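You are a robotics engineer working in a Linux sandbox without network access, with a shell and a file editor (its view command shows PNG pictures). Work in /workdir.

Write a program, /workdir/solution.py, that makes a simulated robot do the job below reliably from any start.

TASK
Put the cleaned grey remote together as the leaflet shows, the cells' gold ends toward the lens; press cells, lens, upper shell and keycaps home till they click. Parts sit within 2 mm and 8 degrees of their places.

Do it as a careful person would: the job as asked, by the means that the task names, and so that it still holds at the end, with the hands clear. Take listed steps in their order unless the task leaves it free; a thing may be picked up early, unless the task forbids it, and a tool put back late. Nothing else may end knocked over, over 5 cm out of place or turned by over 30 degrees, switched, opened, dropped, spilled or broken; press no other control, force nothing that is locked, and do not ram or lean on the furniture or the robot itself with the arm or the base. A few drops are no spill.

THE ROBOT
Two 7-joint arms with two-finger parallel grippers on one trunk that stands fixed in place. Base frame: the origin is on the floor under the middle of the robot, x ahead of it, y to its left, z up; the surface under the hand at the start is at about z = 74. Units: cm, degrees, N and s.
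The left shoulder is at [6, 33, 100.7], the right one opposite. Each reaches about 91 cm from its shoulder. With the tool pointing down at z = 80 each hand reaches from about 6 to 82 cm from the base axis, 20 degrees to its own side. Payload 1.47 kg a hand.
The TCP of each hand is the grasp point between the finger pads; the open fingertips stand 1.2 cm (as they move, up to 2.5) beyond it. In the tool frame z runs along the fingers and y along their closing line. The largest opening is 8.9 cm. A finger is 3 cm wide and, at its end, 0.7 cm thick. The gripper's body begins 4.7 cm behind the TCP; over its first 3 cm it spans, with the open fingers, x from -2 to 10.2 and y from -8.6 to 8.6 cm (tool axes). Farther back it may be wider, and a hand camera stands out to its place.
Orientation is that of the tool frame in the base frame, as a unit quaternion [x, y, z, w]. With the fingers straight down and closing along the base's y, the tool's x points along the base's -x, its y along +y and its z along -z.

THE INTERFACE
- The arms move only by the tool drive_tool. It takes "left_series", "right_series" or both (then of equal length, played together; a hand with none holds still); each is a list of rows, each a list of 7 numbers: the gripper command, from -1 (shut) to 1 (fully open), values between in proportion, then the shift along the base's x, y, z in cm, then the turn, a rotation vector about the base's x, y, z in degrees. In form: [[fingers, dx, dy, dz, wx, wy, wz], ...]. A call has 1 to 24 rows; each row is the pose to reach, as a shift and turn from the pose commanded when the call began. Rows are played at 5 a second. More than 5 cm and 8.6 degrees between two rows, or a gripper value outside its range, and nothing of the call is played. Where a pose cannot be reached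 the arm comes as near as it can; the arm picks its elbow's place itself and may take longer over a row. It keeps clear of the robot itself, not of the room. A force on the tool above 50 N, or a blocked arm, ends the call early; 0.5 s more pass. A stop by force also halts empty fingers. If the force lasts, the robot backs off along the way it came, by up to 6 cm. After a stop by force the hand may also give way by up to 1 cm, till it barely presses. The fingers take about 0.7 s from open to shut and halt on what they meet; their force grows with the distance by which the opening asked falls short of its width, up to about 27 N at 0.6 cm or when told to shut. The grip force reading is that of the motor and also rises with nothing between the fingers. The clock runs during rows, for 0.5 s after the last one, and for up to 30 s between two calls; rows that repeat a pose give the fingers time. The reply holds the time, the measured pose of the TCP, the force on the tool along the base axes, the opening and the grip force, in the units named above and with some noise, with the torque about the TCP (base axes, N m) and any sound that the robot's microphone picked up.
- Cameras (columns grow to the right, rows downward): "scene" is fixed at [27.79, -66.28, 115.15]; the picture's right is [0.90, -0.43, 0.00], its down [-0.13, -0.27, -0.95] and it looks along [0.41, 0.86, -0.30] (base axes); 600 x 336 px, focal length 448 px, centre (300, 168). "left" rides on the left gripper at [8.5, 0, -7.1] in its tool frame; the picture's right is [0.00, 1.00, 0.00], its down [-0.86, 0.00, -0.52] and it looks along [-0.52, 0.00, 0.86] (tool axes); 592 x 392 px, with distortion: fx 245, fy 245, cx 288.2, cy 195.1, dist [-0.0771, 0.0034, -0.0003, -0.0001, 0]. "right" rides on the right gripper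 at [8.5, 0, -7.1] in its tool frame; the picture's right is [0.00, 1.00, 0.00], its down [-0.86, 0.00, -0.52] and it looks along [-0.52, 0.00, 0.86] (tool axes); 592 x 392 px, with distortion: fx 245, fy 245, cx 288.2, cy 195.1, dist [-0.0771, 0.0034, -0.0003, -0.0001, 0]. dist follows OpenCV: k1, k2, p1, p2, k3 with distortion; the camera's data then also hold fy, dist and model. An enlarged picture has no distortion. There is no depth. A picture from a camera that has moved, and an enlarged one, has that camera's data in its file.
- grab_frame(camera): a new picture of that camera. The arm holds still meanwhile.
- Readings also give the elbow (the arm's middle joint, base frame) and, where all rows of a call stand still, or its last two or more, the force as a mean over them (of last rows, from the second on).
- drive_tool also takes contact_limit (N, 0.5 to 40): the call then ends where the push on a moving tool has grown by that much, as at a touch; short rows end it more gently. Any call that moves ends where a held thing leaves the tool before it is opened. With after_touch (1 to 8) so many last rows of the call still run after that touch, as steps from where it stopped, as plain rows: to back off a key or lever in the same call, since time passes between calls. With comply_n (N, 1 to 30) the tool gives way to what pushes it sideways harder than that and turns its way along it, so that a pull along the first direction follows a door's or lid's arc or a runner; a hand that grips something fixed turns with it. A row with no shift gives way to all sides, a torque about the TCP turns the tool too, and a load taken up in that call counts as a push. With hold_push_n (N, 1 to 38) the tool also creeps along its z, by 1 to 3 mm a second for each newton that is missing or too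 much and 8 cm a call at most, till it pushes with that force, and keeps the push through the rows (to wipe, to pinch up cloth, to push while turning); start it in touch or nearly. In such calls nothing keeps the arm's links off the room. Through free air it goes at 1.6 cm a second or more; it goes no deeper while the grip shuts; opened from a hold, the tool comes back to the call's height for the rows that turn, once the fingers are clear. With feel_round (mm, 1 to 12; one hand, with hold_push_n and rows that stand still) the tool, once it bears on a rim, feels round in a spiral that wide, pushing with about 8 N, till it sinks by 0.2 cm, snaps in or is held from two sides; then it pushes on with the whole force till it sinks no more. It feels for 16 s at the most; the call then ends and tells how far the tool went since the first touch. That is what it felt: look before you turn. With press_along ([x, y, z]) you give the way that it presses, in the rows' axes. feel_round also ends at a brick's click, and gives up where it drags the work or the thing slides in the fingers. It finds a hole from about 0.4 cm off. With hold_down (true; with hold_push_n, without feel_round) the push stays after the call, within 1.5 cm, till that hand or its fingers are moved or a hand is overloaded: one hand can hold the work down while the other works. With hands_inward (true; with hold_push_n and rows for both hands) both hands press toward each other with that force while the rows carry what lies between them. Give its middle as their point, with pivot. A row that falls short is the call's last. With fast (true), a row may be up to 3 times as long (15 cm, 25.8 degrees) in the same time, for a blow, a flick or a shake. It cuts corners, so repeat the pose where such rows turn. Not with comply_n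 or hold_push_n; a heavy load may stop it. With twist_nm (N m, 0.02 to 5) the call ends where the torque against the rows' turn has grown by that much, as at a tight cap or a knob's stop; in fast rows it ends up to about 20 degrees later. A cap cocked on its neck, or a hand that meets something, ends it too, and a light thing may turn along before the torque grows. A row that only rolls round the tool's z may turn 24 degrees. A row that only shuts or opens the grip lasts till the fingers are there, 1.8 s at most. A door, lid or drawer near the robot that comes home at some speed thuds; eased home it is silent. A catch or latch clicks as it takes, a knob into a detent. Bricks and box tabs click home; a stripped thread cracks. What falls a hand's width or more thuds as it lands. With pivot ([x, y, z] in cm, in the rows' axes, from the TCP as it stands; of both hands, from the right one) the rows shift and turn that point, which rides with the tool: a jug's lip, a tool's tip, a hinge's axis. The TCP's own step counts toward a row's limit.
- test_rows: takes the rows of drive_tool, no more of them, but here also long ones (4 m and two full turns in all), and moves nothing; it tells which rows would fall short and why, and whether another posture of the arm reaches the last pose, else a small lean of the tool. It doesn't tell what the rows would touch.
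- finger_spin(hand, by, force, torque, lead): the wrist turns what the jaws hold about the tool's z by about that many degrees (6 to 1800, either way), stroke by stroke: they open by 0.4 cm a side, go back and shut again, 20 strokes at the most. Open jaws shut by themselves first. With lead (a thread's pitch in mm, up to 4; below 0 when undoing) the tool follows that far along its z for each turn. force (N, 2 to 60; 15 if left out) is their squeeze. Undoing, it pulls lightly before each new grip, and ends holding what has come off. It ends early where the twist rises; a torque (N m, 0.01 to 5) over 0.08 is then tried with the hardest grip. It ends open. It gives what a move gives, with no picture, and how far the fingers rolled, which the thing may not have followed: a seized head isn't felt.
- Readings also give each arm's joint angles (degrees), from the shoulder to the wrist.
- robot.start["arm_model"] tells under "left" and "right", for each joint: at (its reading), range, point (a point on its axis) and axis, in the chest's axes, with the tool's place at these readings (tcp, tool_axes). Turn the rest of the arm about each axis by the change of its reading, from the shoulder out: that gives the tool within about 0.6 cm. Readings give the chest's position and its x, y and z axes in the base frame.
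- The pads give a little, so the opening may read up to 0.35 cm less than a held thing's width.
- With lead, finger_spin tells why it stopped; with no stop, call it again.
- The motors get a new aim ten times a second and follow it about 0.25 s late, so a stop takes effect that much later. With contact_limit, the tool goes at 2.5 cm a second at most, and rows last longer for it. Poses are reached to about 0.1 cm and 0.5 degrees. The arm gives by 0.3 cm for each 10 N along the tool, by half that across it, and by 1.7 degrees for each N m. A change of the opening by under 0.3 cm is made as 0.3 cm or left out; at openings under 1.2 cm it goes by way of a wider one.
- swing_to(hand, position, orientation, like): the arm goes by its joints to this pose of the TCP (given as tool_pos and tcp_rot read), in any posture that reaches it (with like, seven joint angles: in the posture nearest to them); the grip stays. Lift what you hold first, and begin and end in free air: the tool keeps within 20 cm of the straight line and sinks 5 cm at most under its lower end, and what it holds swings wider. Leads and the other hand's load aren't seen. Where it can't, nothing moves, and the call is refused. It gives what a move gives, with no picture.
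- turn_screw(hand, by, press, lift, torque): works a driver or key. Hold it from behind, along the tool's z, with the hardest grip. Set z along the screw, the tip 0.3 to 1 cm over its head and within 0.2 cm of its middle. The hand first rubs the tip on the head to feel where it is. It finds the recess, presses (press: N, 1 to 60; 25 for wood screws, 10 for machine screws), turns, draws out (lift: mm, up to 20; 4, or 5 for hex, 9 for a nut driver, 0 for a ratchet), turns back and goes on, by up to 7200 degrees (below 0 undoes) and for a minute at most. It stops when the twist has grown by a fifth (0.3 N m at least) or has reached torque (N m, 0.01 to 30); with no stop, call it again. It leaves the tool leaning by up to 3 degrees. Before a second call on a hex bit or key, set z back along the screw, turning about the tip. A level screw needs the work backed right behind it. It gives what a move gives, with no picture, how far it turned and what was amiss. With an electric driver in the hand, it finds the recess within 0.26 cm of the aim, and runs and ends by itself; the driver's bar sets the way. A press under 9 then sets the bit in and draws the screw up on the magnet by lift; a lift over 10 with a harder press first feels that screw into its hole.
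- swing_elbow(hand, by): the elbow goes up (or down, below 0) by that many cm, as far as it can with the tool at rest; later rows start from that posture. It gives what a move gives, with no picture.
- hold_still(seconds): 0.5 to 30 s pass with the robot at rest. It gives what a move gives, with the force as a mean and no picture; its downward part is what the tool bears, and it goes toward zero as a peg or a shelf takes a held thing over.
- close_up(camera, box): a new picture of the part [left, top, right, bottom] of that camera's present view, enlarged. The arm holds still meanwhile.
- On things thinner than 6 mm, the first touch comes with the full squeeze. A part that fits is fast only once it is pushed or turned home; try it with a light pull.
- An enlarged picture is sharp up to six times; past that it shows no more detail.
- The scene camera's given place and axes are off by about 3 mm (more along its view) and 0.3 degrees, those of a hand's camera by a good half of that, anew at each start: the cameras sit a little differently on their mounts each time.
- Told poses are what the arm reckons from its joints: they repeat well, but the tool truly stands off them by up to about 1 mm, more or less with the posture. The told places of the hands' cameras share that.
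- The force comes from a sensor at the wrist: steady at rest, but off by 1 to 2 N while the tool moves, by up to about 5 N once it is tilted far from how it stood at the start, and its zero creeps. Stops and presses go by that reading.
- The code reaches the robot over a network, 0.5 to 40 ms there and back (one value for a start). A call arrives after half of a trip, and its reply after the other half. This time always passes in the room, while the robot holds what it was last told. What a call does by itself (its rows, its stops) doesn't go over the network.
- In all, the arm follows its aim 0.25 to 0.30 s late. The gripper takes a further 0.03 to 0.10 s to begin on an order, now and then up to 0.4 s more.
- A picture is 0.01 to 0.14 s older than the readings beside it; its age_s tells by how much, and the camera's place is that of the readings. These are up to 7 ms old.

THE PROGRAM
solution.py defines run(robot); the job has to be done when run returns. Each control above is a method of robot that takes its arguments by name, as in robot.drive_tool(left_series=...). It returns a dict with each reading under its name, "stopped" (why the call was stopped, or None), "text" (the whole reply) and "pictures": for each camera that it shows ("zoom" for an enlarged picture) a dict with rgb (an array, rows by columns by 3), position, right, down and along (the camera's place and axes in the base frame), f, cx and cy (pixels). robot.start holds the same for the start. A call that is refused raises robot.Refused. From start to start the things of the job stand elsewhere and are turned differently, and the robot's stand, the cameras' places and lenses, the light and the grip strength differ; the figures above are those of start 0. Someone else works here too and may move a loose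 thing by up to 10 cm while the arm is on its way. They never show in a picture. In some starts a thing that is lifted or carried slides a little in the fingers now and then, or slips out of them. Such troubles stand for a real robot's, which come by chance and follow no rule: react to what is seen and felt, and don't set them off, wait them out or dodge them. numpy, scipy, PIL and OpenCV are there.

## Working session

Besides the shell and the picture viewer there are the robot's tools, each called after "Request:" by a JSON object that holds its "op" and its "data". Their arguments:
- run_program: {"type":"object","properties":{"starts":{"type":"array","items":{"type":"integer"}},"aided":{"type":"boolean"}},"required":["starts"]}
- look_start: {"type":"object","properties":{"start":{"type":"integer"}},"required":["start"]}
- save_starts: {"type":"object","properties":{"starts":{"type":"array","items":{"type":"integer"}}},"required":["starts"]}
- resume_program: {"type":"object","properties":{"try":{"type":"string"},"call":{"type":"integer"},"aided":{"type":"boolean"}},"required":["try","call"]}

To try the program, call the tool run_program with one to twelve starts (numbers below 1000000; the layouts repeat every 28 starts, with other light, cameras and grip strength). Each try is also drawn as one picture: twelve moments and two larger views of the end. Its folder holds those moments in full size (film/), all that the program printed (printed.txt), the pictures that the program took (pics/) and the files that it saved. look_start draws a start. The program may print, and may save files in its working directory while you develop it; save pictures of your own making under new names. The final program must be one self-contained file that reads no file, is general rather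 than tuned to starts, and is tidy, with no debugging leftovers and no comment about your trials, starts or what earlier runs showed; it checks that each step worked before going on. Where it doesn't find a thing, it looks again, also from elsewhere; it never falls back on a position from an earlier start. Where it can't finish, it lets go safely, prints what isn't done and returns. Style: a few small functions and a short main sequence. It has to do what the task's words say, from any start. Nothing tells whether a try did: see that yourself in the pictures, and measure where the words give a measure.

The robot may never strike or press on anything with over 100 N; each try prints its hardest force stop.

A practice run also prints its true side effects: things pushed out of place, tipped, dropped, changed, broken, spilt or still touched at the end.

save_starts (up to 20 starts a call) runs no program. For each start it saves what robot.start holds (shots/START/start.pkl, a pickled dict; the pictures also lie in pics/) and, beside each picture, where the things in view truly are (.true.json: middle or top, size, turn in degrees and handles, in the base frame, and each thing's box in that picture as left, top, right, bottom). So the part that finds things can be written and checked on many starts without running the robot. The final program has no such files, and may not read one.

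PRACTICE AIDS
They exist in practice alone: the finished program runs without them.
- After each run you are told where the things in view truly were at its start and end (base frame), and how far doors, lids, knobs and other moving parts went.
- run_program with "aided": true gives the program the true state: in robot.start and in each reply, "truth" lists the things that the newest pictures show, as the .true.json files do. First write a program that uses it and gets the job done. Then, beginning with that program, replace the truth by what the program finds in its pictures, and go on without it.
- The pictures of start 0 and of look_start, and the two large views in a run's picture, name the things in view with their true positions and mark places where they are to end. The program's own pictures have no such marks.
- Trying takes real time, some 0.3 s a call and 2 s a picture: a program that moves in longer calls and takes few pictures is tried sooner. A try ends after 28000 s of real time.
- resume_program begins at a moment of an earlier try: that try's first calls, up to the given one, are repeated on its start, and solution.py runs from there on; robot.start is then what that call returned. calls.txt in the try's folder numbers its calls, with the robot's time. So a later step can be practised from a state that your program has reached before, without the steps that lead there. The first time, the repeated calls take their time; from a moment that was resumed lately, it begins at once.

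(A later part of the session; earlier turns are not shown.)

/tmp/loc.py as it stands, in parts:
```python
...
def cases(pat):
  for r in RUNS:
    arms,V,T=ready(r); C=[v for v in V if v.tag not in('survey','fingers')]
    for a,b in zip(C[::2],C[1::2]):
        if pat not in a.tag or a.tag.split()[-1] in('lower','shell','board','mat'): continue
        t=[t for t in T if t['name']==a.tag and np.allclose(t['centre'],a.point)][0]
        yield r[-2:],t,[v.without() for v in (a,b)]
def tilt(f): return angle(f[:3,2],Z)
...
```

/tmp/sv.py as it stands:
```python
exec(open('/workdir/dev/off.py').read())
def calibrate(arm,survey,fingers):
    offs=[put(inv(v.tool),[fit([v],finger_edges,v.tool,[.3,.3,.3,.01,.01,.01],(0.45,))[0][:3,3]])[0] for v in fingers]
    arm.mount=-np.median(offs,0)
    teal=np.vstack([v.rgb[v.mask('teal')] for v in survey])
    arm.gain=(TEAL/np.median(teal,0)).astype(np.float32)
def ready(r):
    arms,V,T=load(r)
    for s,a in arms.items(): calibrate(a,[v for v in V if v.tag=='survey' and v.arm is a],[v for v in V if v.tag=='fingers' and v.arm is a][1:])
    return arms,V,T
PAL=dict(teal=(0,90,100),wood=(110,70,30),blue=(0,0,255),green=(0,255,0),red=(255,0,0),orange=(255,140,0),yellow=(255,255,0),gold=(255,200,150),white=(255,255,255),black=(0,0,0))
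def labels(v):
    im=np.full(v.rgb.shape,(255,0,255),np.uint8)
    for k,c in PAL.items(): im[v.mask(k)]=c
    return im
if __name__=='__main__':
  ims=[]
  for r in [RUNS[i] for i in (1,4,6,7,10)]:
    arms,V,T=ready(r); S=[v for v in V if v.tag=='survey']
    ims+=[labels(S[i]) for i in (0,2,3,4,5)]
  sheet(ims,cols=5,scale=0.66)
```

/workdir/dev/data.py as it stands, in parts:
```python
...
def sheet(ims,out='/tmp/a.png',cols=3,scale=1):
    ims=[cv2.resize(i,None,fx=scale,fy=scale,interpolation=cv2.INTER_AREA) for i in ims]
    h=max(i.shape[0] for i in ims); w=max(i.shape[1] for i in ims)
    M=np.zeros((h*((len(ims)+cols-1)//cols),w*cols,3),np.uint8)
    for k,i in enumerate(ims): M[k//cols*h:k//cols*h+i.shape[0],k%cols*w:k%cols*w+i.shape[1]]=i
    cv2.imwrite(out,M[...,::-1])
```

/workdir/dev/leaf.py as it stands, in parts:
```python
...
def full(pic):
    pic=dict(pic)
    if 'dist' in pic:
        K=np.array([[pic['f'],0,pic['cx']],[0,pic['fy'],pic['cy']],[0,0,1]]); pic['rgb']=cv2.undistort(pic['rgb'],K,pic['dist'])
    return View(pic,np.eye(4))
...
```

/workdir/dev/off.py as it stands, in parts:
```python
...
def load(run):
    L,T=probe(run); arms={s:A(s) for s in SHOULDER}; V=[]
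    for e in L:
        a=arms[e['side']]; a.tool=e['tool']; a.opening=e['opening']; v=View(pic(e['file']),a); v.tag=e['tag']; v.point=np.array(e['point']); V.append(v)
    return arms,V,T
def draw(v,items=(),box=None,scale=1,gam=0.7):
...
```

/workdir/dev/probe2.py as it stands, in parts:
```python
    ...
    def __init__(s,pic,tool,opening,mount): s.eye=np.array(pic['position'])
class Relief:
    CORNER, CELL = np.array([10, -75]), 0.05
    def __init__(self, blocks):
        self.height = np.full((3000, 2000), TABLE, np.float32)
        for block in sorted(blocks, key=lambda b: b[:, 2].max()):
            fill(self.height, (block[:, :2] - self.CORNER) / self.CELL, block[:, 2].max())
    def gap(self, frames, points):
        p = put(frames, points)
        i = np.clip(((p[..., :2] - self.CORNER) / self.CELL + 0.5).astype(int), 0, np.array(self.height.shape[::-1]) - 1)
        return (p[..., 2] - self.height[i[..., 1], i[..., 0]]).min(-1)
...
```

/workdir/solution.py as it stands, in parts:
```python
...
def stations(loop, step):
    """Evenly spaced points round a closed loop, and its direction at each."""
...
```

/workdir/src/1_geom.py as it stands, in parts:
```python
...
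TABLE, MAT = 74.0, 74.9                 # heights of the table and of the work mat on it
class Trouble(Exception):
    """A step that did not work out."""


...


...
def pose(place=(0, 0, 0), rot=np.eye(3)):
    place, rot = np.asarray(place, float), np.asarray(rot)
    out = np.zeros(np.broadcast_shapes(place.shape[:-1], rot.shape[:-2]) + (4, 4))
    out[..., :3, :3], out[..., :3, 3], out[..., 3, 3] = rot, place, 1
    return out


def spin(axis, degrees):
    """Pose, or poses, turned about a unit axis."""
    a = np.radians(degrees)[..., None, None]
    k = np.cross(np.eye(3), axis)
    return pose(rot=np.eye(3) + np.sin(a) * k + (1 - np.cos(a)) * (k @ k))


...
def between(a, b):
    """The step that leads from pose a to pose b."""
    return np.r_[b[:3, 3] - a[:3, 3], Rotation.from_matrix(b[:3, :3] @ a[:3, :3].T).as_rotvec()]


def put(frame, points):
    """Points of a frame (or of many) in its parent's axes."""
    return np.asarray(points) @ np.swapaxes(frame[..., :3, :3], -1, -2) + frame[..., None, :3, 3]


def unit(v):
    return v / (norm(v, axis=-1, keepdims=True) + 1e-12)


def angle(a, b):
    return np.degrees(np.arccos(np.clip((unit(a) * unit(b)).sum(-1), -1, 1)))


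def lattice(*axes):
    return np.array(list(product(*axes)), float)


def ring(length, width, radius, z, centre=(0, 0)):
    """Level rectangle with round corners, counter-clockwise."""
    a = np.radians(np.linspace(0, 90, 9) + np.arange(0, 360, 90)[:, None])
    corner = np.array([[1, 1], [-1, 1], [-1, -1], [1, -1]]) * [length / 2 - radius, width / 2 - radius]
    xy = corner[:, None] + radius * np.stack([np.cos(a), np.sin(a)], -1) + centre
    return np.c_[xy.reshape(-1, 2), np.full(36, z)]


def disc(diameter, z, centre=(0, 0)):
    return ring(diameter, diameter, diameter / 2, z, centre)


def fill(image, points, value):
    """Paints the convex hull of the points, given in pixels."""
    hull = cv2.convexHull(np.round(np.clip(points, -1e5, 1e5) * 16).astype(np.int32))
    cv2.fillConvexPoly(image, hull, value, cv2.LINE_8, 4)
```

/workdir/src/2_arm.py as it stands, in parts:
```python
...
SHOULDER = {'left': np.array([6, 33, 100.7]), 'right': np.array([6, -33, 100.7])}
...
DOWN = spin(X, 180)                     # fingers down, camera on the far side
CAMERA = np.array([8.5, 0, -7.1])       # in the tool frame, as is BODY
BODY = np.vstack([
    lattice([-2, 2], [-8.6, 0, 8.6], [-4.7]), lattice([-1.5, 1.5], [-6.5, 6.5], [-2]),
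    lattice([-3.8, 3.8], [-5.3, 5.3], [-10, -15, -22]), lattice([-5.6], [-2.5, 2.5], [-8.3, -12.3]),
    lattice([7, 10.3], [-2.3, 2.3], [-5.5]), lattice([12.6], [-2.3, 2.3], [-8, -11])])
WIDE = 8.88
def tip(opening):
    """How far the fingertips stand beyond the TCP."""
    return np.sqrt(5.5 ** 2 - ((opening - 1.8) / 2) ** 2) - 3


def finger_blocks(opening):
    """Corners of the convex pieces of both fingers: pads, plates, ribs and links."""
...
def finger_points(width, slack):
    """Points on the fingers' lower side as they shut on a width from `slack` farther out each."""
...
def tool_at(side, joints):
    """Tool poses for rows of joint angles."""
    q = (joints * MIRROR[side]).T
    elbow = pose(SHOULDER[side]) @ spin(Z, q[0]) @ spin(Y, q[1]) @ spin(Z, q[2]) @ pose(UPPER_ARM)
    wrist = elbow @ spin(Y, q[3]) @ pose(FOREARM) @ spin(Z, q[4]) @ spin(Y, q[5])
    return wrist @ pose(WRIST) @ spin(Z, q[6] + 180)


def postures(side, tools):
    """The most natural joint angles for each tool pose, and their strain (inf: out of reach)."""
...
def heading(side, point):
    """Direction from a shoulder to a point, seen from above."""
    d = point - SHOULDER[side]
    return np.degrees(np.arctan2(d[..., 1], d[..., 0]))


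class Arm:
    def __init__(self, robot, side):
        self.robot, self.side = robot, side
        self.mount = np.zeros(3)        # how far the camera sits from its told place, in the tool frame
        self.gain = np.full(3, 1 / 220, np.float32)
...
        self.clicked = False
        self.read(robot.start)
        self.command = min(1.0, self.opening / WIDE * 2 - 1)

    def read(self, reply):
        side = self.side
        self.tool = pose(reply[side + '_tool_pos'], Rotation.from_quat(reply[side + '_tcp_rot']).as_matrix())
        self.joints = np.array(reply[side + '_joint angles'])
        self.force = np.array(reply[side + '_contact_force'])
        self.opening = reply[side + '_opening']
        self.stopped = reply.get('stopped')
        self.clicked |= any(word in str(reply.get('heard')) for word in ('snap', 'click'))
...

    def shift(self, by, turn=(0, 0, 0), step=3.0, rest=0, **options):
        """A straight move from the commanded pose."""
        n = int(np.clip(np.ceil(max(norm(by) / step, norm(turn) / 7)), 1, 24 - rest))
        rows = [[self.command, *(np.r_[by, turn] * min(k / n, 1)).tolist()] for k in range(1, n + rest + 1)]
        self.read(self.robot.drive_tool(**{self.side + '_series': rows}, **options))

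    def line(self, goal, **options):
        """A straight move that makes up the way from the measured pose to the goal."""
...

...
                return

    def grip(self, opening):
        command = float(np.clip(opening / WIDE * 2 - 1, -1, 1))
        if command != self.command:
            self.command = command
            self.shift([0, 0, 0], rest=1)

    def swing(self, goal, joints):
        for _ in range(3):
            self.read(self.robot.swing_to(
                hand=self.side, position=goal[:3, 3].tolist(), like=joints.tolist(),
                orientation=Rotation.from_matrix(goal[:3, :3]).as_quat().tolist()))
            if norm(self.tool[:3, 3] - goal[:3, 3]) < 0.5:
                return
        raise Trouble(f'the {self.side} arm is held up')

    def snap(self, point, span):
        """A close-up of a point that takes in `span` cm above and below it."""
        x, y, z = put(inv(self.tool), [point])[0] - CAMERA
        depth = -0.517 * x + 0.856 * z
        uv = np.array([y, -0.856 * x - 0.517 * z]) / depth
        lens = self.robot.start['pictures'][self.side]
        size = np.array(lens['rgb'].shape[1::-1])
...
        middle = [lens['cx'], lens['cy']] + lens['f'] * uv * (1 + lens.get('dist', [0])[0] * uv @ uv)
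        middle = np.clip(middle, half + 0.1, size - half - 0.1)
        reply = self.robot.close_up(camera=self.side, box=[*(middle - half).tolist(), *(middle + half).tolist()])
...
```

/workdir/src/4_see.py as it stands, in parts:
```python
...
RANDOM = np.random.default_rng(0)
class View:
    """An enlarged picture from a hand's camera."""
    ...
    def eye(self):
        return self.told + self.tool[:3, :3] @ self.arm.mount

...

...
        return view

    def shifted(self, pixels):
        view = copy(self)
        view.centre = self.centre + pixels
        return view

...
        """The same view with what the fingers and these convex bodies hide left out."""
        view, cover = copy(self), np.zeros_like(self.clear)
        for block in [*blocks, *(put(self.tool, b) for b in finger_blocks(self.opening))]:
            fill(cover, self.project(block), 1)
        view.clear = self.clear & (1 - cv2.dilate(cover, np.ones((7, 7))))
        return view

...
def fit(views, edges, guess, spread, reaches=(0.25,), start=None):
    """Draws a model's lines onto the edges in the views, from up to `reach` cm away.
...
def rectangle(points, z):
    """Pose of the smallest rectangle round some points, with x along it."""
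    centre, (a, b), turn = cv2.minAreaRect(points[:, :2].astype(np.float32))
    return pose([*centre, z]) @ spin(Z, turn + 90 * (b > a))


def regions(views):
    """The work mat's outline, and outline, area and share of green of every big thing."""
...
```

```bash
cd /workdir && cat > src/3_parts.py <<'E'


# ---------------------------------------------------------------- the parts

class Shape:
    """A convex body about its middle, with x along it and z up.

    `foot` and `top` are the inset and the height of its bevels, `turns` counts the ways round
    that it fits, and `marks` are further outlines that show from above.
    """

    def __init__(self, size, radius=0, foot=(0, 0), top=(0, 0), turns=1, marks=(), solid=True):
        self.size, self.radius, self.bevel = np.array(size, float), radius, foot[0]
        self.turns = spin(Z, np.arange(turns) * 360 / turns)
        self.round, self.big = turns > 4, max(size) > 10
        length, width, height = size
        levels = (foot[0], -height / 2), (0, foot[1] - height / 2), (0, height / 2 - top[1]), (top[0], height / 2)
        points = np.vstack([ring(length - 2 * b, width - 2 * b, max(radius - b, 0), z) for b, z in levels])
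        self.points = np.unique(points.round(6), axis=0)
        hull = ConvexHull(self.points)
        normal = hull.equations[:, :3]
        lines = [(*self.points[np.delete(hull.simplices[i], k)], normal[i], normal[j])
                 for (i, k), j in np.ndenumerate(hull.neighbors)
                 if solid and i < j and angle(normal[i], normal[j]) > 1]
        lines += [(a, b, Z, Z) for loop in marks for a, b in zip(loop, np.roll(loop, 1, 0)) if norm(a - b) > 1e-4]
        step, rows = 0.04 + length / 150, []
        for a, b, left, right in lines:
            n = int(np.ceil(norm(b - a) / step))
            rows += [(a + (b - a) * (k + 0.5) / n, (b - a) / n / step, left, right) for k in range(n)]
        self.stations = np.array(rows)
        self.crease = abs(angle(self.stations[:, 2], self.stations[:, 3]) - 12) > 11.5

    def edges(self, view, frame):
        """Points on the lines that a view shows, and the lines' directions there."""
        point, along, left, right = self.stations.transpose(1, 0, 2)
        sight = put(inv(frame), [view.eye]) - point
        a, b = (sight * left).sum(1) > 0, (sight * right).sum(1) > 0
        shown = (a != b) | (a & self.crease)
        return point[shown], along[shown]


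PINS = (6.6, 0), (-6.6, -1.2)
POCKETS = {6.9: (1.68, 1.68, 0.84), 3.2: (3.68, 1.59, 0.79), -0.9: (1.69, 1.69, 0.35),
           -3.7: (1.68, 1.68, 0.84), -6.5: (1.68, 1.68, 0.84)}

CELL = Shape((1.05, 1.05, 4.38), 0.525, turns=24)
LENS = Shape((1.99, 0.8, 0.89), foot=(0.08, 0.09), turns=2)
ROUND = Shape((1.6, 1.6, 1.3), 0.8, (0.11, 0.1), (0.08, 0.08), turns=24)
SQUARE = Shape((1.57, 1.57, 1.32), 0.25, (0.07, 0.1), turns=4)
LONG = Shape((3.57, 1.47, 1.34), 0.735, (0.07, 0.12), turns=2)
BOARD = Shape((15, 4.4, 0.2), 0.3, marks=[disc(0.54, 0.1, c) for c in PINS])
KEY_MAT = Shape((15, 4.4, 0.3), 0.3, marks=[disc(0.54, 0.15, c) for c in PINS])
UPPER = Shape((17.6, 5.8, 1.5), 0.9, marks=[ring(*POCKETS[x], 0.75, (x, y)) for x in POCKETS for y in (1.4, -1.4)])
WORK_MAT = Shape((62, 24, MAT - TABLE))

# The lower shell in its jig. Its frame has the origin on the work mat and x toward the lens.
SIDES = 1, -1
JIG = [ring(12, 0.8, 0, 0.7, (0, 3.35 * s)) for s in SIDES] + [ring(0.7, 3.1, 0, 0.7, (9.2 * s, 0)) for s in SIDES]
RIBS = [ring(15.2, 0.18, 0, 1.5, (0, 2.53 * s)) for s in SIDES] + [ring(0.2, 0.8, 0, 1.5, (8.45, 1.5 * s)) for s in SIDES]
LABELS = [ring(length, 1.04, 0, 0.3, (x, 1.1 * s)) for length, x in ((1.48, -1.54), (2.97, -3.765)) for s in SIDES]
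RIM = [ring(17.6, 5.8, 0.9, 1.2), ring(16.6, 4.8, 0.4, 1.2)]
LOWER = Shape((17.6, 5.8, 2.4), 0.9, marks=JIG + RIBS + LABELS + RIM, solid=False)
LOWER_BLOCKS = JIG + RIBS + [ring(17.6, 5.8, 0.9, 0.3), ring(0.5, 5.8, 0, 1.2, (-8.55, 0))]
LOWER_BLOCKS += [ring(17.4, 0.5, 0, 1.2, (0, 2.65 * s)) for s in SIDES]
LOWER_BLOCKS += [ring(0.5, 1.8, 0, 1.2, (8.55, 1.95 * s)) for s in SIDES]
LOWER_BLOCKS += [disc(size, top, c) for c in PINS for size, top in ((1.0, 1.5), (0.5, 2.1))]
LOWER_BLOCKS += [disc(0.6, 1.5, c) for c in ((2, 1.7), (2, -1.7), (-6.6, 1.4))]
LOWER_BLOCKS += [ring(0.6, 0.25, 0, 0.75, (x, 1.1 * s + 0.68 * t)) for x in (-4.6, -1.4) for s in SIDES for t in SIDES]

# The leaflet's steps. `seat` is in the lower shell's frame; `drop` is how far above it a part may be let go.
Part = namedtuple('Part', 'name shape colour seat drop clicks')
STEPS = [Part('cell', CELL, 'gold', pose([-3, 1.08 * s, 0.825]) @ spin(Y, 90), 0.35, True) for s in SIDES]
STEPS += [Part('lens', LENS, 'red', pose([8.44, 0, 0.75]) @ spin(Z, 90), 0.78, True),
          Part('circuit board', BOARD, 'green', pose([0, 0, 1.6]), 0.25, False),
          Part('key mat', KEY_MAT, 'white', pose([0, 0, 1.85]), 0.1, False),
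          Part('upper shell', UPPER, 'white', pose([0, 0, 1.95]), 0, True)]
STEPS += [Part(colour + ' keycap', shape, colour, pose([x, y, 2.95]), 0, True) for colour, shape, x, y in (
    ('black', ROUND, 6.9, -1.4), ('red', ROUND, 6.9, 1.4), ('green', LONG, 3.2, -1.4), ('blue', LONG, 3.2, 1.4),
    ('yellow', SQUARE, -0.9, -1.4), ('orange', SQUARE, -0.9, 1.4), ('white', ROUND, -3.7, 1.4),
    ('white', ROUND, -3.7, -1.4), ('white', ROUND, -6.5, 1.4), ('white', ROUND, -6.5, -1.4))]
E
cat > src/5_plan.py <<'E'


# ---------------------------------------------------------------- planning

class Relief:
    """The height of everything on the table."""
    CORNER, CELL = np.array([10, -75]), 0.05

    def __init__(self, blocks):
        self.height = np.full((3000, 2000), TABLE, np.float32)
        for block in sorted(blocks, key=lambda b: b[:, 2].max()):
            fill(self.height, (block[:, :2] - self.CORNER) / self.CELL, block[:, 2].max())

    def at(self, points):
        i = np.clip(((points[..., :2] - self.CORNER) / self.CELL + 0.5).astype(int), 0, [1999, 2999])
        return self.height[i[..., 1], i[..., 0]]

    def gap(self, frames, points):
        """How high the points of each frame keep above it all."""
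        batches = (put(some, points) for some in np.array_split(frames, len(frames) // 1000 + 1))
        return np.concatenate([(p[..., 2] - self.at(p)).min(-1) for p in batches])


def hand_points(arm):
    """Points on the hand and on what it holds."""
    held = put(inv(arm.load.grip), arm.load.shape.points[::3]) if arm.load else np.zeros((0, 3))
    return np.vstack([BODY, finger_points(arm.opening, 0)[::3], held])


def travel(arm, goal, relief):
    """Swings the hand to a pose, by way of higher ones where it would come near something."""
    best = None
    for lift in (0, 3, 7, 12, 18):
        ends = np.array([pose(unit(SHOULDER[arm.side] + 40 * Z - t[:3, 3]) * lift) @ t for t in (arm.tool, goal)])
        q, strain = postures(arm.side, ends)
        if not lift:
            q[0], strain[0] = arm.joints, 0
        if np.isfinite(strain).all():
            gaps = relief.gap(tool_at(arm.side, np.linspace(q[0], q[1], 30)), hand_points(arm))
            room = min(0, gaps.min() - min(1.3, gaps[0] - 0.25, gaps[-1] - 0.25))
            if best is None or room > best[0]:
                best = room, lift, ends, q[1]
    if best is None or best[0] < -0.6:
        raise Trouble(f'no clear way for the {arm.side} arm')
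    _, lift, ends, joints = best
    if lift:
        arm.line(ends[0])
    arm.swing(ends[1], joints)
    if lift:
        arm.line(goal)


def viewpoint(arm, point, distance, slant, earlier, relief):
    """Cost and tool pose of a slanting look at a point, from another side than the earlier views."""
    bearing, tilt, yaw, back, aside = RANDOM.uniform([0, 0, 0, -2, -35], [360, 45, 360, 22, 35], (3000, 5)).T
    frames = spin(Z, bearing) @ spin(Y, tilt) @ spin(Z, yaw) @ DOWN
    sight = (frames @ spin(Y, -back) @ spin(X, aside))[:, :3, 2]
    tools = pose(point - distance * sight) @ frames @ pose(-CAMERA)
    q, cost = postures(arm.side, tools)
    cost += abs(q - arm.joints).max(1) / 120 + abs(angle(sight, -Z) - slant) / 8
    for view in earlier:
        cost += np.maximum(0, 1.6 * slant - angle(sight, point - view.eye)) / 12
    line = point - sight[:, None] * np.linspace(1.5, distance, 20)[:, None]
    cost += 3 * np.clip(0.7 - (line[..., 2] - relief.at(line)).min(1), 0, 2)
    cost[relief.gap(tools, hand_points(arm)) < 1.6] = np.inf
    return cost.min(), tools[cost.argmin()]


def grips(shape):
    """For each way to shut the fingers on a part: its width there, tool poses in its frame and their costs."""
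    half = shape.size / 2
    faces = [(1, spin(Y, 0))] + [(0, spin(Z, 90))] * int(half[0] > half[1]) + [(2, spin(X, 90)), (2, spin(X, -90))]
    for axis, facing in faces[:1] if shape.big else faces:
        rolls = [0] if shape.round and axis == 2 else np.arange(0, 360, 7.5)
        roll, aside, beyond = lattice(rolls, [0, -0.6, 0.6, -1.0, 1.0, -1.2], np.arange(-0.3, 0.46, 0.075)).T
        tools = facing @ spin(Y, roll) @ pose(np.c_[-aside, 0 * roll, beyond - tip(2 * half[axis])])
        face = shape.points[shape.points[:, axis] > half[axis] - 0.002]
        touch = put(inv(tools), lattice(*np.linspace(face.min(0), face.max(0), 7).T[:, 1:-1:2] * 1.5))
        bite = np.minimum(1.4 - abs(touch[..., 0]), tip(2 * half[axis]) - 0.1 - touch[..., 2]).max(1)
        cost = 12 * np.maximum(0, 0.55 - bite) ** 2 + 0.5 * abs(aside) - 0.5 * np.minimum(bite, 1)
        yield 2 * half[axis], tools[bite > 0.05], cost[bite > 0.05]


def reach(frames, holds, fingers, relief, drop):
    """Per arm and grip: the least cost among a part's like poses, and the tool pose that has it."""
    tools = frames[:, None] @ holds
    tilt = angle(tools[..., :3, 2], -Z)
    gap = np.full(tilt.shape, -np.inf)
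    gap[tilt < 55] = relief.gap(tools[tilt < 55], fingers)
    free = gap >= -drop
    free[free] = relief.gap(tools[free], BODY) > 0.7
    options = {}
    for side in SHOULDER:
        cost = np.full(tilt.shape, np.inf)
        cost[free] = np.maximum(postures(side, tools[free])[1], postures(side, pose(HOVER * Z) @ tools[free])[1])
        cost += tilt / 30 + 4 * np.maximum(0, 0.25 - gap)
        best = cost.argmin(0), np.arange(len(holds))
        options[side] = cost[best], tools[best]
    return options


def landing(part, frames):
    """How many tippings from upright a part will lie when let go in these poses, and how near it is to falling otherwise."""
    half, up = part.shape.size / 2, np.vstack([part.seat[2, :3], frames[:, 2, :3]])
    if part.shape.round:
        up = np.c_[norm(up[:, :2], axis=1), 0 * up[:, 0], up[:, 2]]
    face = np.eye(3)[(abs(up) / half).argmax(1)] * np.sign(up)
    lean = (abs(up) * (face == 0) / (half - part.shape.bevel)).max(1) / (up * face / half).sum(1)
    return 1 - face[1:] @ face[0], lean[1:]


def free_spots(part, relief):
    """Places with level ground all round."""
    spots = lattice(np.arange(40, 73, 3), np.arange(-39, 40, 3), [0])
    around = lattice(*[np.arange(-4.5, 5, 0.75) * (2.2 if part.shape.big else 1)] * 2, [0])
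    heights = relief.at(spots[:, None] + around)
    spots[:, 2] = heights.max(1)
    return spots[(np.ptp(heights, axis=1) < 0.02) & (spots[:, 2] < MAT + 0.02)]


def laying(side, part, width, holds, costs, relief, near, seat):
    """The best way to lay a part down, as near upright as may be: its cost, the grip's index and the tool pose."""
    spots, fingers, best = free_spots(part, relief), finger_points(width, 0.3), (np.inf, 0, None)
    far = min(SHOULDER.values(), key=lambda s: norm(s - seat))
    spot_cost = norm(spots - near, axis=1) / 40 + np.maximum(0, norm((spots - far)[:, :2], axis=1) - 60) / 3
    spot, yaw = lattice(range(len(spots)), [0, -25, 25, -60, 60]).reshape(-1, 2).T
    spot = spot.astype(int)
    for tilt in np.r_[-15:46:7.5, 50:66:3]:
        tool = spin(Y, -tilt) @ DOWN
        frames = tool @ inv(holds)
        tippings, lean = landing(part, frames)
        low = put(frames, part.shape.points)[..., 2].min(1)
        fall = np.maximum(0, low - put(tool, fingers)[:, 2].min() + 0.06)
        cost = costs + 10 * tippings + 8 * fall + 2 * lean + 25 * np.maximum(0, lean - 0.55) + 20 * (fall > 0.3)
        i = cost.argmin()
        if cost[i] < best[0] and len(spots):
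            centred = pose([*-frames[i, :2, 3], fall[i] - low[i]]) @ tool
            tools = pose(spots[spot]) @ spin(Z, heading(side, spots[spot]) + yaw) @ centred
            strain = np.maximum(postures(side, tools)[1], postures(side, pose(HOVER * Z) @ tools)[1])
            total = cost[i] + strain + spot_cost[spot] + np.where(relief.gap(tools, BODY) > 0.5, 0, np.inf)
            best = min(best, (total.min(), i, tools[total.argmin()]), key=lambda b: b[0])
    return best


Move = namedtuple('Move', 'cost side shape width grip pick place direct')


def plan(part, frame, seat, relief, busy, whim):
    """How to take a part straight to its seat, or else to a place from where that is easier.

    `busy` is the arm at work, and `whim` how far the choice is left to chance.
    """
    shape, picks, moves = part.shape, [], []
    for width, holds, costs in grips(shape):
        costs = costs + whim * RANDOM.random(len(costs))
        take = reach(frame @ shape.turns, holds, finger_points(width, SLACK), relief, -0.03)
        give = reach(seat @ shape.turns, holds, finger_points(width, 0), relief, part.drop + 1e-3)
        for side in SHOULDER:
            cost = costs + take[side][0] + 0.7 * (side != busy)
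            picks.append((side, width, holds[np.isfinite(cost)], cost[np.isfinite(cost)], take[side][1][np.isfinite(cost)]))
            i = (cost + give[side][0]).argmin()
            moves.append(Move(cost[i] + give[side][0][i], side, shape, width, holds[i], take[side][1][i], give[side][1][i], True))
    if min(move.cost for move in moves) > DETOUR:
        for side, width, holds, costs, tools in (pick for pick in picks if len(pick[2])):
            cost, i, place = laying(side, part, width, holds, costs, relief, frame[:3, 3], seat[:3, 3])
            moves.append(Move(cost + DETOUR, side, shape, width, holds[i], tools[i], place, False))
    move = min(moves, key=lambda m: m.cost)
    if np.isinf(move.cost):
        raise Trouble('there is no room to take hold')
    return move


def pressing(side, point, facing, relief):
    """Cost and tool pose that put the shut fingertips on a point."""
    options = [(0, x) for x in (0, -0.6, 0.6, -1, 1)] + [(t, -1.4 * np.sign(t)) for t in (-20, -10, 10, 20, 30)]
    yaw, tilt, aside = np.array([(yaw, *option) for yaw in range(0, 360, 45) for option in options]).T
    tools = pose(point, facing) @ spin(Z, yaw) @ spin(Y, -tilt) @ DOWN @ pose(np.c_[-aside, 0 * yaw, 0 * yaw - tip(0)])
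    cost = postures(side, tools)[1] + abs(tilt) / 20 + abs(aside) / 2 + (yaw % 90) / 30
    cost += 10 * np.clip(0.2 - relief.gap(tools, finger_points(0, 0.1)), 0, None)
    return cost + np.where(relief.gap(tools, BODY) > 0.7, 0, np.inf), tools
E
python3 - <<'E'
s=open('/workdir/src/5_plan.py').read()
s=s.replace('''class Relief:''','''HOVER = 3.5         # height of a hand over its goal before it goes down
SLACK = 0.3         # room between each open finger and the part
DETOUR = 11         # cost above which a part is rather laid down and gripped anew


class Relief:''',1)
s=s.replace("lattice(*np.linspace(face.min(0), face.max(0), 7).T[:, 1:-1:2] * 1.5)","lattice(*np.linspace(face.min(0), face.max(0), 5).T)")
open('/workdir/src/5_plan.py','w').write(s)
s=open('/workdir/src/2_arm.py').read()
a=s.index('class Arm:')
s=s[:a]+'''class Arm:
    def __init__(self, robot, side):
        self.robot, self.side = robot, side
        self.mount = np.zeros(3)        # how far the camera sits from its told place, in the tool frame
        self.gain = np.full(3, 1 / 220, np.float32)
        self.load = None                # the move whose part is in the fingers
        self.clicked = False
        self.read(robot.start)
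        self.command = min(1.0, self.opening / WIDE * 2 - 1)

    def read(self, reply):
        side = self.side
        self.tool = pose(reply[side + '_tool_pos'], Rotation.from_quat(reply[side + '_tcp_rot']).as_matrix())
        self.joints = np.array(reply[side + '_joint angles'])
        self.force = np.array(reply[side + '_contact_force'])
        self.opening = reply[side + '_opening']
        self.stopped = reply.get('stopped')
        self.clicked |= any(word in str(reply.get('heard')) for word in ('snap', 'click'))
        if self.load and self.opening < self.load.width - 0.45:
            self.load = None
            raise Slip('it slipped out of the fingers')

    def shift(self, by, turn=(0, 0, 0), step=3.0, rest=0, **options):
        """A straight move from the commanded pose."""
        n = int(np.clip(np.ceil(max(norm(by) / step, norm(turn) / 7)), 1, 24 - rest))
        rows = [[self.command, *(np.r_[by, turn] * min(k / n, 1)).tolist()] for k in range(1, n + rest + 1)]
        self.read(self.robot.drive_tool(**{self.side + '_series': rows}, **options))

    def line(self, goal, **options):
        """A straight move that makes up the way from the measured pose to the goal."""
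        step = between(self.tool, goal)
        self.shift(step[:3], np.degrees(step[3:]), **options)

    def settle(self, goal, within=0.05):
        """Goes to a pose in free air, and again while friction in the joints leaves the hand beside it."""
        for _ in range(4):
            self.line(goal, step=1.5)
            if norm((self.tool - goal)[:2, 3]) < within:
                return

    def grip(self, opening):
        command = float(np.clip(opening / WIDE * 2 - 1, -1, 1))
        if command != self.command:
            self.command = command
            self.shift([0, 0, 0], rest=1)

    def swing(self, goal, joints):
        for _ in range(3):
            self.read(self.robot.swing_to(
                hand=self.side, position=goal[:3, 3].tolist(), like=joints.tolist(),
                orientation=Rotation.from_matrix(goal[:3, :3]).as_quat().tolist()))
            if norm(self.tool[:3, 3] - goal[:3, 3]) < 0.5:
                return
        raise Trouble(f'the {self.side} arm is held up')

    def snap(self, point, span):
        """A close-up of a point that takes in `span` cm above and below it."""
        x, y, z = put(inv(self.tool), [point])[0] - CAMERA
        depth = -0.517 * x + 0.856 * z
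        uv = np.array([y, -0.856 * x - 0.517 * z]) / depth
        lens = self.robot.start['pictures'][self.side]
        size = np.array(lens['rgb'].shape[1::-1])
        half = size / 2 * np.clip(2 * lens['f'] * span / depth * np.sqrt(1 + uv @ uv) / size[1], 1 / 6, 0.97)
        middle = [lens['cx'], lens['cy']] + lens['f'] * uv * (1 + lens.get('dist', [0])[0] * uv @ uv)
        middle = np.clip(middle, half + 0.1, size - half - 0.1)
        reply = self.robot.close_up(camera=self.side, box=[*(middle - half).tolist(), *(middle + half).tolist()])
        return View(reply['pictures']['zoom'], self)
'''
open('/workdir/src/2_arm.py','w').write(s)
s=open('/workdir/src/1_geom.py').read()
s=s.replace('''    """A step that did not work out."""
''','''    """A step that did not work out."""


class Slip(Trouble):
    """The fingers lost their part."""
''')
open('/workdir/src/1_geom.py','w').write(s)
s=open('/workdir/src/4_see.py').read()
s=s.replace('''    def shifted(self''','''    def from_hand(self):
        """The same view in the tool's frame."""
        view, back = copy(self), inv(self.tool)
        view.told, view.axes, view.tool = put(back, [self.told])[0], back[:3, :3] @ self.axes, np.eye(4)
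        return view

    def shifted(self''')
s=s.replace('''        view, cover = copy(self), np.zeros_like(self.clear)
        for block in blocks:''','''        view, cover = copy(self), np.zeros_like(self.clear)
        for block in [*blocks, *put(self.tool, np.array(finger_blocks(self.opening)))]:''').replace('def without(self, blocks):','def without(self, blocks=()):').replace("with whatever these convex bodies hide left out","with what the fingers and these convex bodies hide left out")
s=s.replace("        self.fingers = [put(self.tool, block) for block in finger_blocks(self.opening)]\n","")
s=s.replace("[*blocks, *put(self.tool, np.array(finger_blocks(self.opening)))]","[*blocks, *(put(self.tool, b) for b in finger_blocks(self.opening))]")
open('/workdir/src/4_see.py','w').write(s)
s=open('/tmp/loc.py').read().replace("v.without(v.fingers)","v.without()"); open('/tmp/loc.py','w').write(s)
E
cat > /tmp/big.py <<'E'
__name__='x'; exec(open('/tmp/sv.py').read())
ims=[]
for r in RUNS:
    arms,V,T=ready(r); S=[v for v in V if v.tag=='survey']
    u=[t for t in T if t['name'].startswith('upper')][0]['centre']; x0,y0=u[0],u[1]-9.8
    mat,big=regions(S); print(r[-2:],rectangle(mat,0)[:2,3]-[x0,y0])
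    for sh,tag,dy,z in ((LOWER,'lower',0,0),(UPPER,'upper remote shell',9.8,.75),(BOARD,'green circuit board',18,.8),(KEY_MAT,'cream key mat',26,.85)):
        vs=[v.without() for v in V if v.tag==tag]; o=[]
        g=min((rectangle(p,MAT+z) for p,a,_ in big),key=lambda g:norm(g[:2,3]-[x0,y0+dy])); g=g@spin(Z,180*(g[0,0]<0))
        F=[fit(vs,sh.edges,g@spin(Z,a),[.4,.4,.2,.5,.5,2],(0.45,0.2)) for a in (0,180)]
        W=[max(fit(vs,s2.edges,pose([0,0,z2-z])@g@spin(Z,a),[.4,.4,.2,.5,.5,2],(0.45,0.2)).share for a in (0,180)) for s2,z2 in ((LOWER,0),(UPPER,.75),(KEY_MAT,.85)) if s2 is not sh]
        f=F[0].pose; print('   ',tag[:6],(f[:3,3]-[x0,y0+dy,MAT+z]).round(2),np.degrees(between(np.eye(4),f)[3:]).round(2),'q %.2f %.2f ev %.0f %.0f'%(F[0].share,F[1].share,F[0].evidence,F[1].evidence),np.round(W,2))
        if r==RUNS[2]: ims.append(draw(vs[0].shifted(F[0].shifts[0]),[(sh.edges,f)],scale=1.6))
sheet(ims,cols=2)
E
python3 /tmp/big.py
```

```text
30 [-0.05  -0.225]
    lower [ 0.09 -0.02  0.21] [ 0.13  0.08 -0.06] q 0.74 0.67 ev 1185 997 [0.5  0.76]
    upper  [ 0.12 -0.05  0.1 ] [-0.17 -0.14  0.03] q 0.90 0.65 ev 810 477 [0.33 0.44]
    green  [ 0.06 -0.04 -0.01] [-0.03 -0.15  0.09] q 0.87 0.85 ev 457 440 [0.25 0.23 0.84]
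    cream  [ 0.06 -0.01  0.11] [ 0.11 -0.26 -0.02] q 0.78 0.75 ev 326 302 [0.28 0.22]
31 [ 0.05 -0.35]
    lower [-0.05 -0.05  0.19] [-0.13  0.19  0.06] q 0.63 0.57 ev 1006 829 [0.51 0.58]
    upper  [-0.05 -0.09  0.08] [ 0.08  0.44 -0.02] q 0.52 0.46 ev 341 255 [0.3  0.45]
    green  [ 0.05 -0.16 -0.11] [-0.02 -0.07 -0.17] q 0.82 0.80 ev 371 358 [0.25 0.27 0.76]
    cream  [0.01 0.06 0.01] [-0.02  0.33  0.17] q 0.56 0.55 ev 219 210 [0.26 0.27]
36 [ 0.075 -0.275]
    lower [-0.02 -0.02  0.08] [-0.12  0.23 -0.03] q 0.68 0.61 ev 1137 950 [0.49 0.58]
    upper  [ 0.05  0.02 -0.07] [ 0.04  0.14 -0.21] q 0.87 0.65 ev 881 548 [0.3 0.4]
    green  [ 0.07  0.01 -0.11] [ 0.19  0.04 -0.19] q 0.89 0.88 ev 486 471 [0.22 0.24 0.84]
    cream  [0.05 0.03 0.01] [ 0.11  0.06 -0.21] q 0.86 0.83 ev 455 436 [0.27 0.23]
38 [-0.05  -0.225]
    lower [ 0.1  -0.03  0.09] [-0.15  0.31 -0.09] q 0.69 0.63 ev 1184 993 [0.52 0.63]
    upper  [ 0.16  0.04 -0.04] [ 0.   -0.05 -0.15] q 0.85 0.63 ev 799 488 [0.36 0.44]
    green  [ 0.15  0.08 -0.05] [ 0.05 -0.11 -0.19] q 0.85 0.83 ev 453 435 [0.28 0.25 0.77]
    cream  [ 0.11  0.06 -0.01] [ 0.08  0.01 -0.02] q 0.83 0.79 ev 381 358 [0.25 0.22]
39 [ 0.125 -0.175]
    lower [ 0.22 -0.01  0.09] [ 0.22  0.36 -0.19] q 0.64 0.58 ev 1047 863 [0.55 0.57]
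    upper  [0.1  0.07 0.1 ] [ 0.01  0.04 -0.19] q 0.79 0.61 ev 723 449 [0.25 0.43]
    green  [0.1  0.12 0.09] [ 0.33 -0.15 -0.08] q 0.90 0.88 ev 491 471 [0.28 0.22 0.89]
    cream  [0.07 0.13 0.14] [ 0.15 -0.19 -0.13] q 0.79 0.76 ev 352 333 [0.28 0.21]
41 [-0.125  0.075]
    lower [-0.06 -0.03 -0.08] [0.11 0.57 0.05] q 0.68 0.62 ev 1169 979 [0.58 0.64]
    upper  [-0.06 -0.01 -0.12] [-0.12  0.1   0.05] q 0.89 0.62 ev 928 501 [0.31 0.48]
    green  [ 0.03 -0.02 -0.17] [-0.01  0.11  0.08] q 0.91 0.89 ev 502 482 [0.26 0.21 0.9 ]
    cream  [ 0.05 -0.04 -0.11] [ 0.   -0.03  0.02] q 0.81 0.78 ev 369 349 [0.24 0.26]
43 [ 0.05 -0.15]
    lower [0.06 0.11 0.19] [ 0.58  0.17 -0.14] q 0.68 0.62 ev 1167 973 [0.53 0.56]
    upper  [0.01 0.   0.03] [ 0.16  0.21 -0.02] q 0.87 0.64 ev 827 492 [0.31 0.45]
    green  [-0.08 -0.01 -0.  ] [ 0.35  0.12 -0.05] q 0.90 0.87 ev 488 467 [0.27 0.27 0.89]
    cream  [-0.1   0.04  0.13] [0.23 0.24 0.15] q 0.82 0.79 ev 377 355 [0.31 0.21]
45 [ 0.  -0.3]
    lower [ 0.1  -0.11 -0.03] [-0.24  0.44 -0.14] q 0.69 0.54 ev 1173 728 [0.46 0.59]
    upper  [ 0.11 -0.1  -0.14] [ 0.1   0.12 -0.12] q 0.81 0.59 ev 748 426 [0.31 0.44]
    green  [ 0.14  0.34 -0.23] [-0.   -0.07 -0.42] q 0.42 0.37 ev 89 53 [0.2  0.28 0.35]
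    cream  [ 0.15  0.19 -0.2 ] [-0.3  -0.08 -0.14] q 0.43 0.42 ev 108 102 [0.27 0.28]
46 [ 0.05 -0.1 ]
    lower [-0.03 -0.07  0.04] [-0.02  0.11 -0.09] q 0.66 0.59 ev 1094 898 [0.53 0.6 ]
    upper  [ 0.   -0.11  0.  ] [-0.    0.11  0.02] q 0.86 0.63 ev 826 485 [0.32 0.41]
    green  [ 0.07 -0.14 -0.05] [ 0.25  0.25 -0.06] q 0.88 0.86 ev 478 457 [0.27 0.26 0.87]
    cream  [ 0.02 -0.14  0.03] [ 0.12  0.02 -0.06] q 0.82 0.79 ev 375 354 [0.3  0.21]
49 [ 0.   -0.35]
    lower [0.02 0.02 0.1 ] [ 0.52  0.03 -0.01] q 0.67 0.63 ev 1110 990 [0.58 0.67]
    upper  [-0.01 -0.07  0.05] [0.1  0.26 0.02] q 0.88 0.64 ev 844 500 [0.32 0.46]
    green  [-0.08  0.01  0.01] [-0.06  0.05  0.08] q 0.88 0.84 ev 414 391 [0.24 0.22 0.83]
    cream  [-0.    0.01  0.03] [0.07 0.   0.02] q 0.87 0.84 ev 460 433 [0.27 0.24]
51 [0.025 0.025]
    lower [0.03 0.03 0.31] [-0.16 -0.28  0.25] q 0.68 0.61 ev 1158 946 [0.54 0.59]
    upper  [0.05 0.05 0.23] [-0.14 -0.06  0.31] q 0.73 0.46 ev 667 244 [0.27 0.45]
    green  [-0.   -0.03  0.08] [-0.14 -0.1   0.28] q 0.85 0.82 ev 392 374 [0.26 0.24 0.8 ]
    cream  [-0.08 -0.01  0.23] [ 0.32 -0.23  0.28] q 0.84 0.81 ev 439 419 [0.34 0.25]
54 [-0.025 -0.1  ]
    lower [-0.05  0.07  0.12] [0.05 0.37 0.09] q 0.64 0.58 ev 1055 857 [0.52 0.57]
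    upper  [-0.06  0.03  0.09] [0.01 0.16 0.12] q 0.86 0.63 ev 821 488 [0.28 0.42]
    green  [ 0.03 -0.01  0.08] [0.27 0.31 0.06] q 0.87 0.84 ev 466 445 [0.24 0.26 0.86]
    cream  [-0.03  0.01  0.08] [ 0.05 -0.07  0.05] q 0.81 0.78 ev 364 345 [0.27 0.22]
56 [-0.05  -0.375]
    lower [ 0.07 -0.07  0.16] [-0.18  0.41  0.01] q 0.70 0.62 ev 1220 963 [0.54 0.62]
    upper  [-0.07  0.01  0.  ] [0.58 0.28 0.05] q 0.82 0.60 ev 759 441 [0.32 0.38]
    green  [-0.06 -0.03  0.06] [-0.03 -0.35 -0.05] q 0.92 0.90 ev 462 447 [0.26 0.21 0.91]
    cream  [-0.05 -0.09  0.1 ] [ 0.09  0.26 -0.04] q 0.90 0.87 ev 441 421 [0.26 0.23]
```

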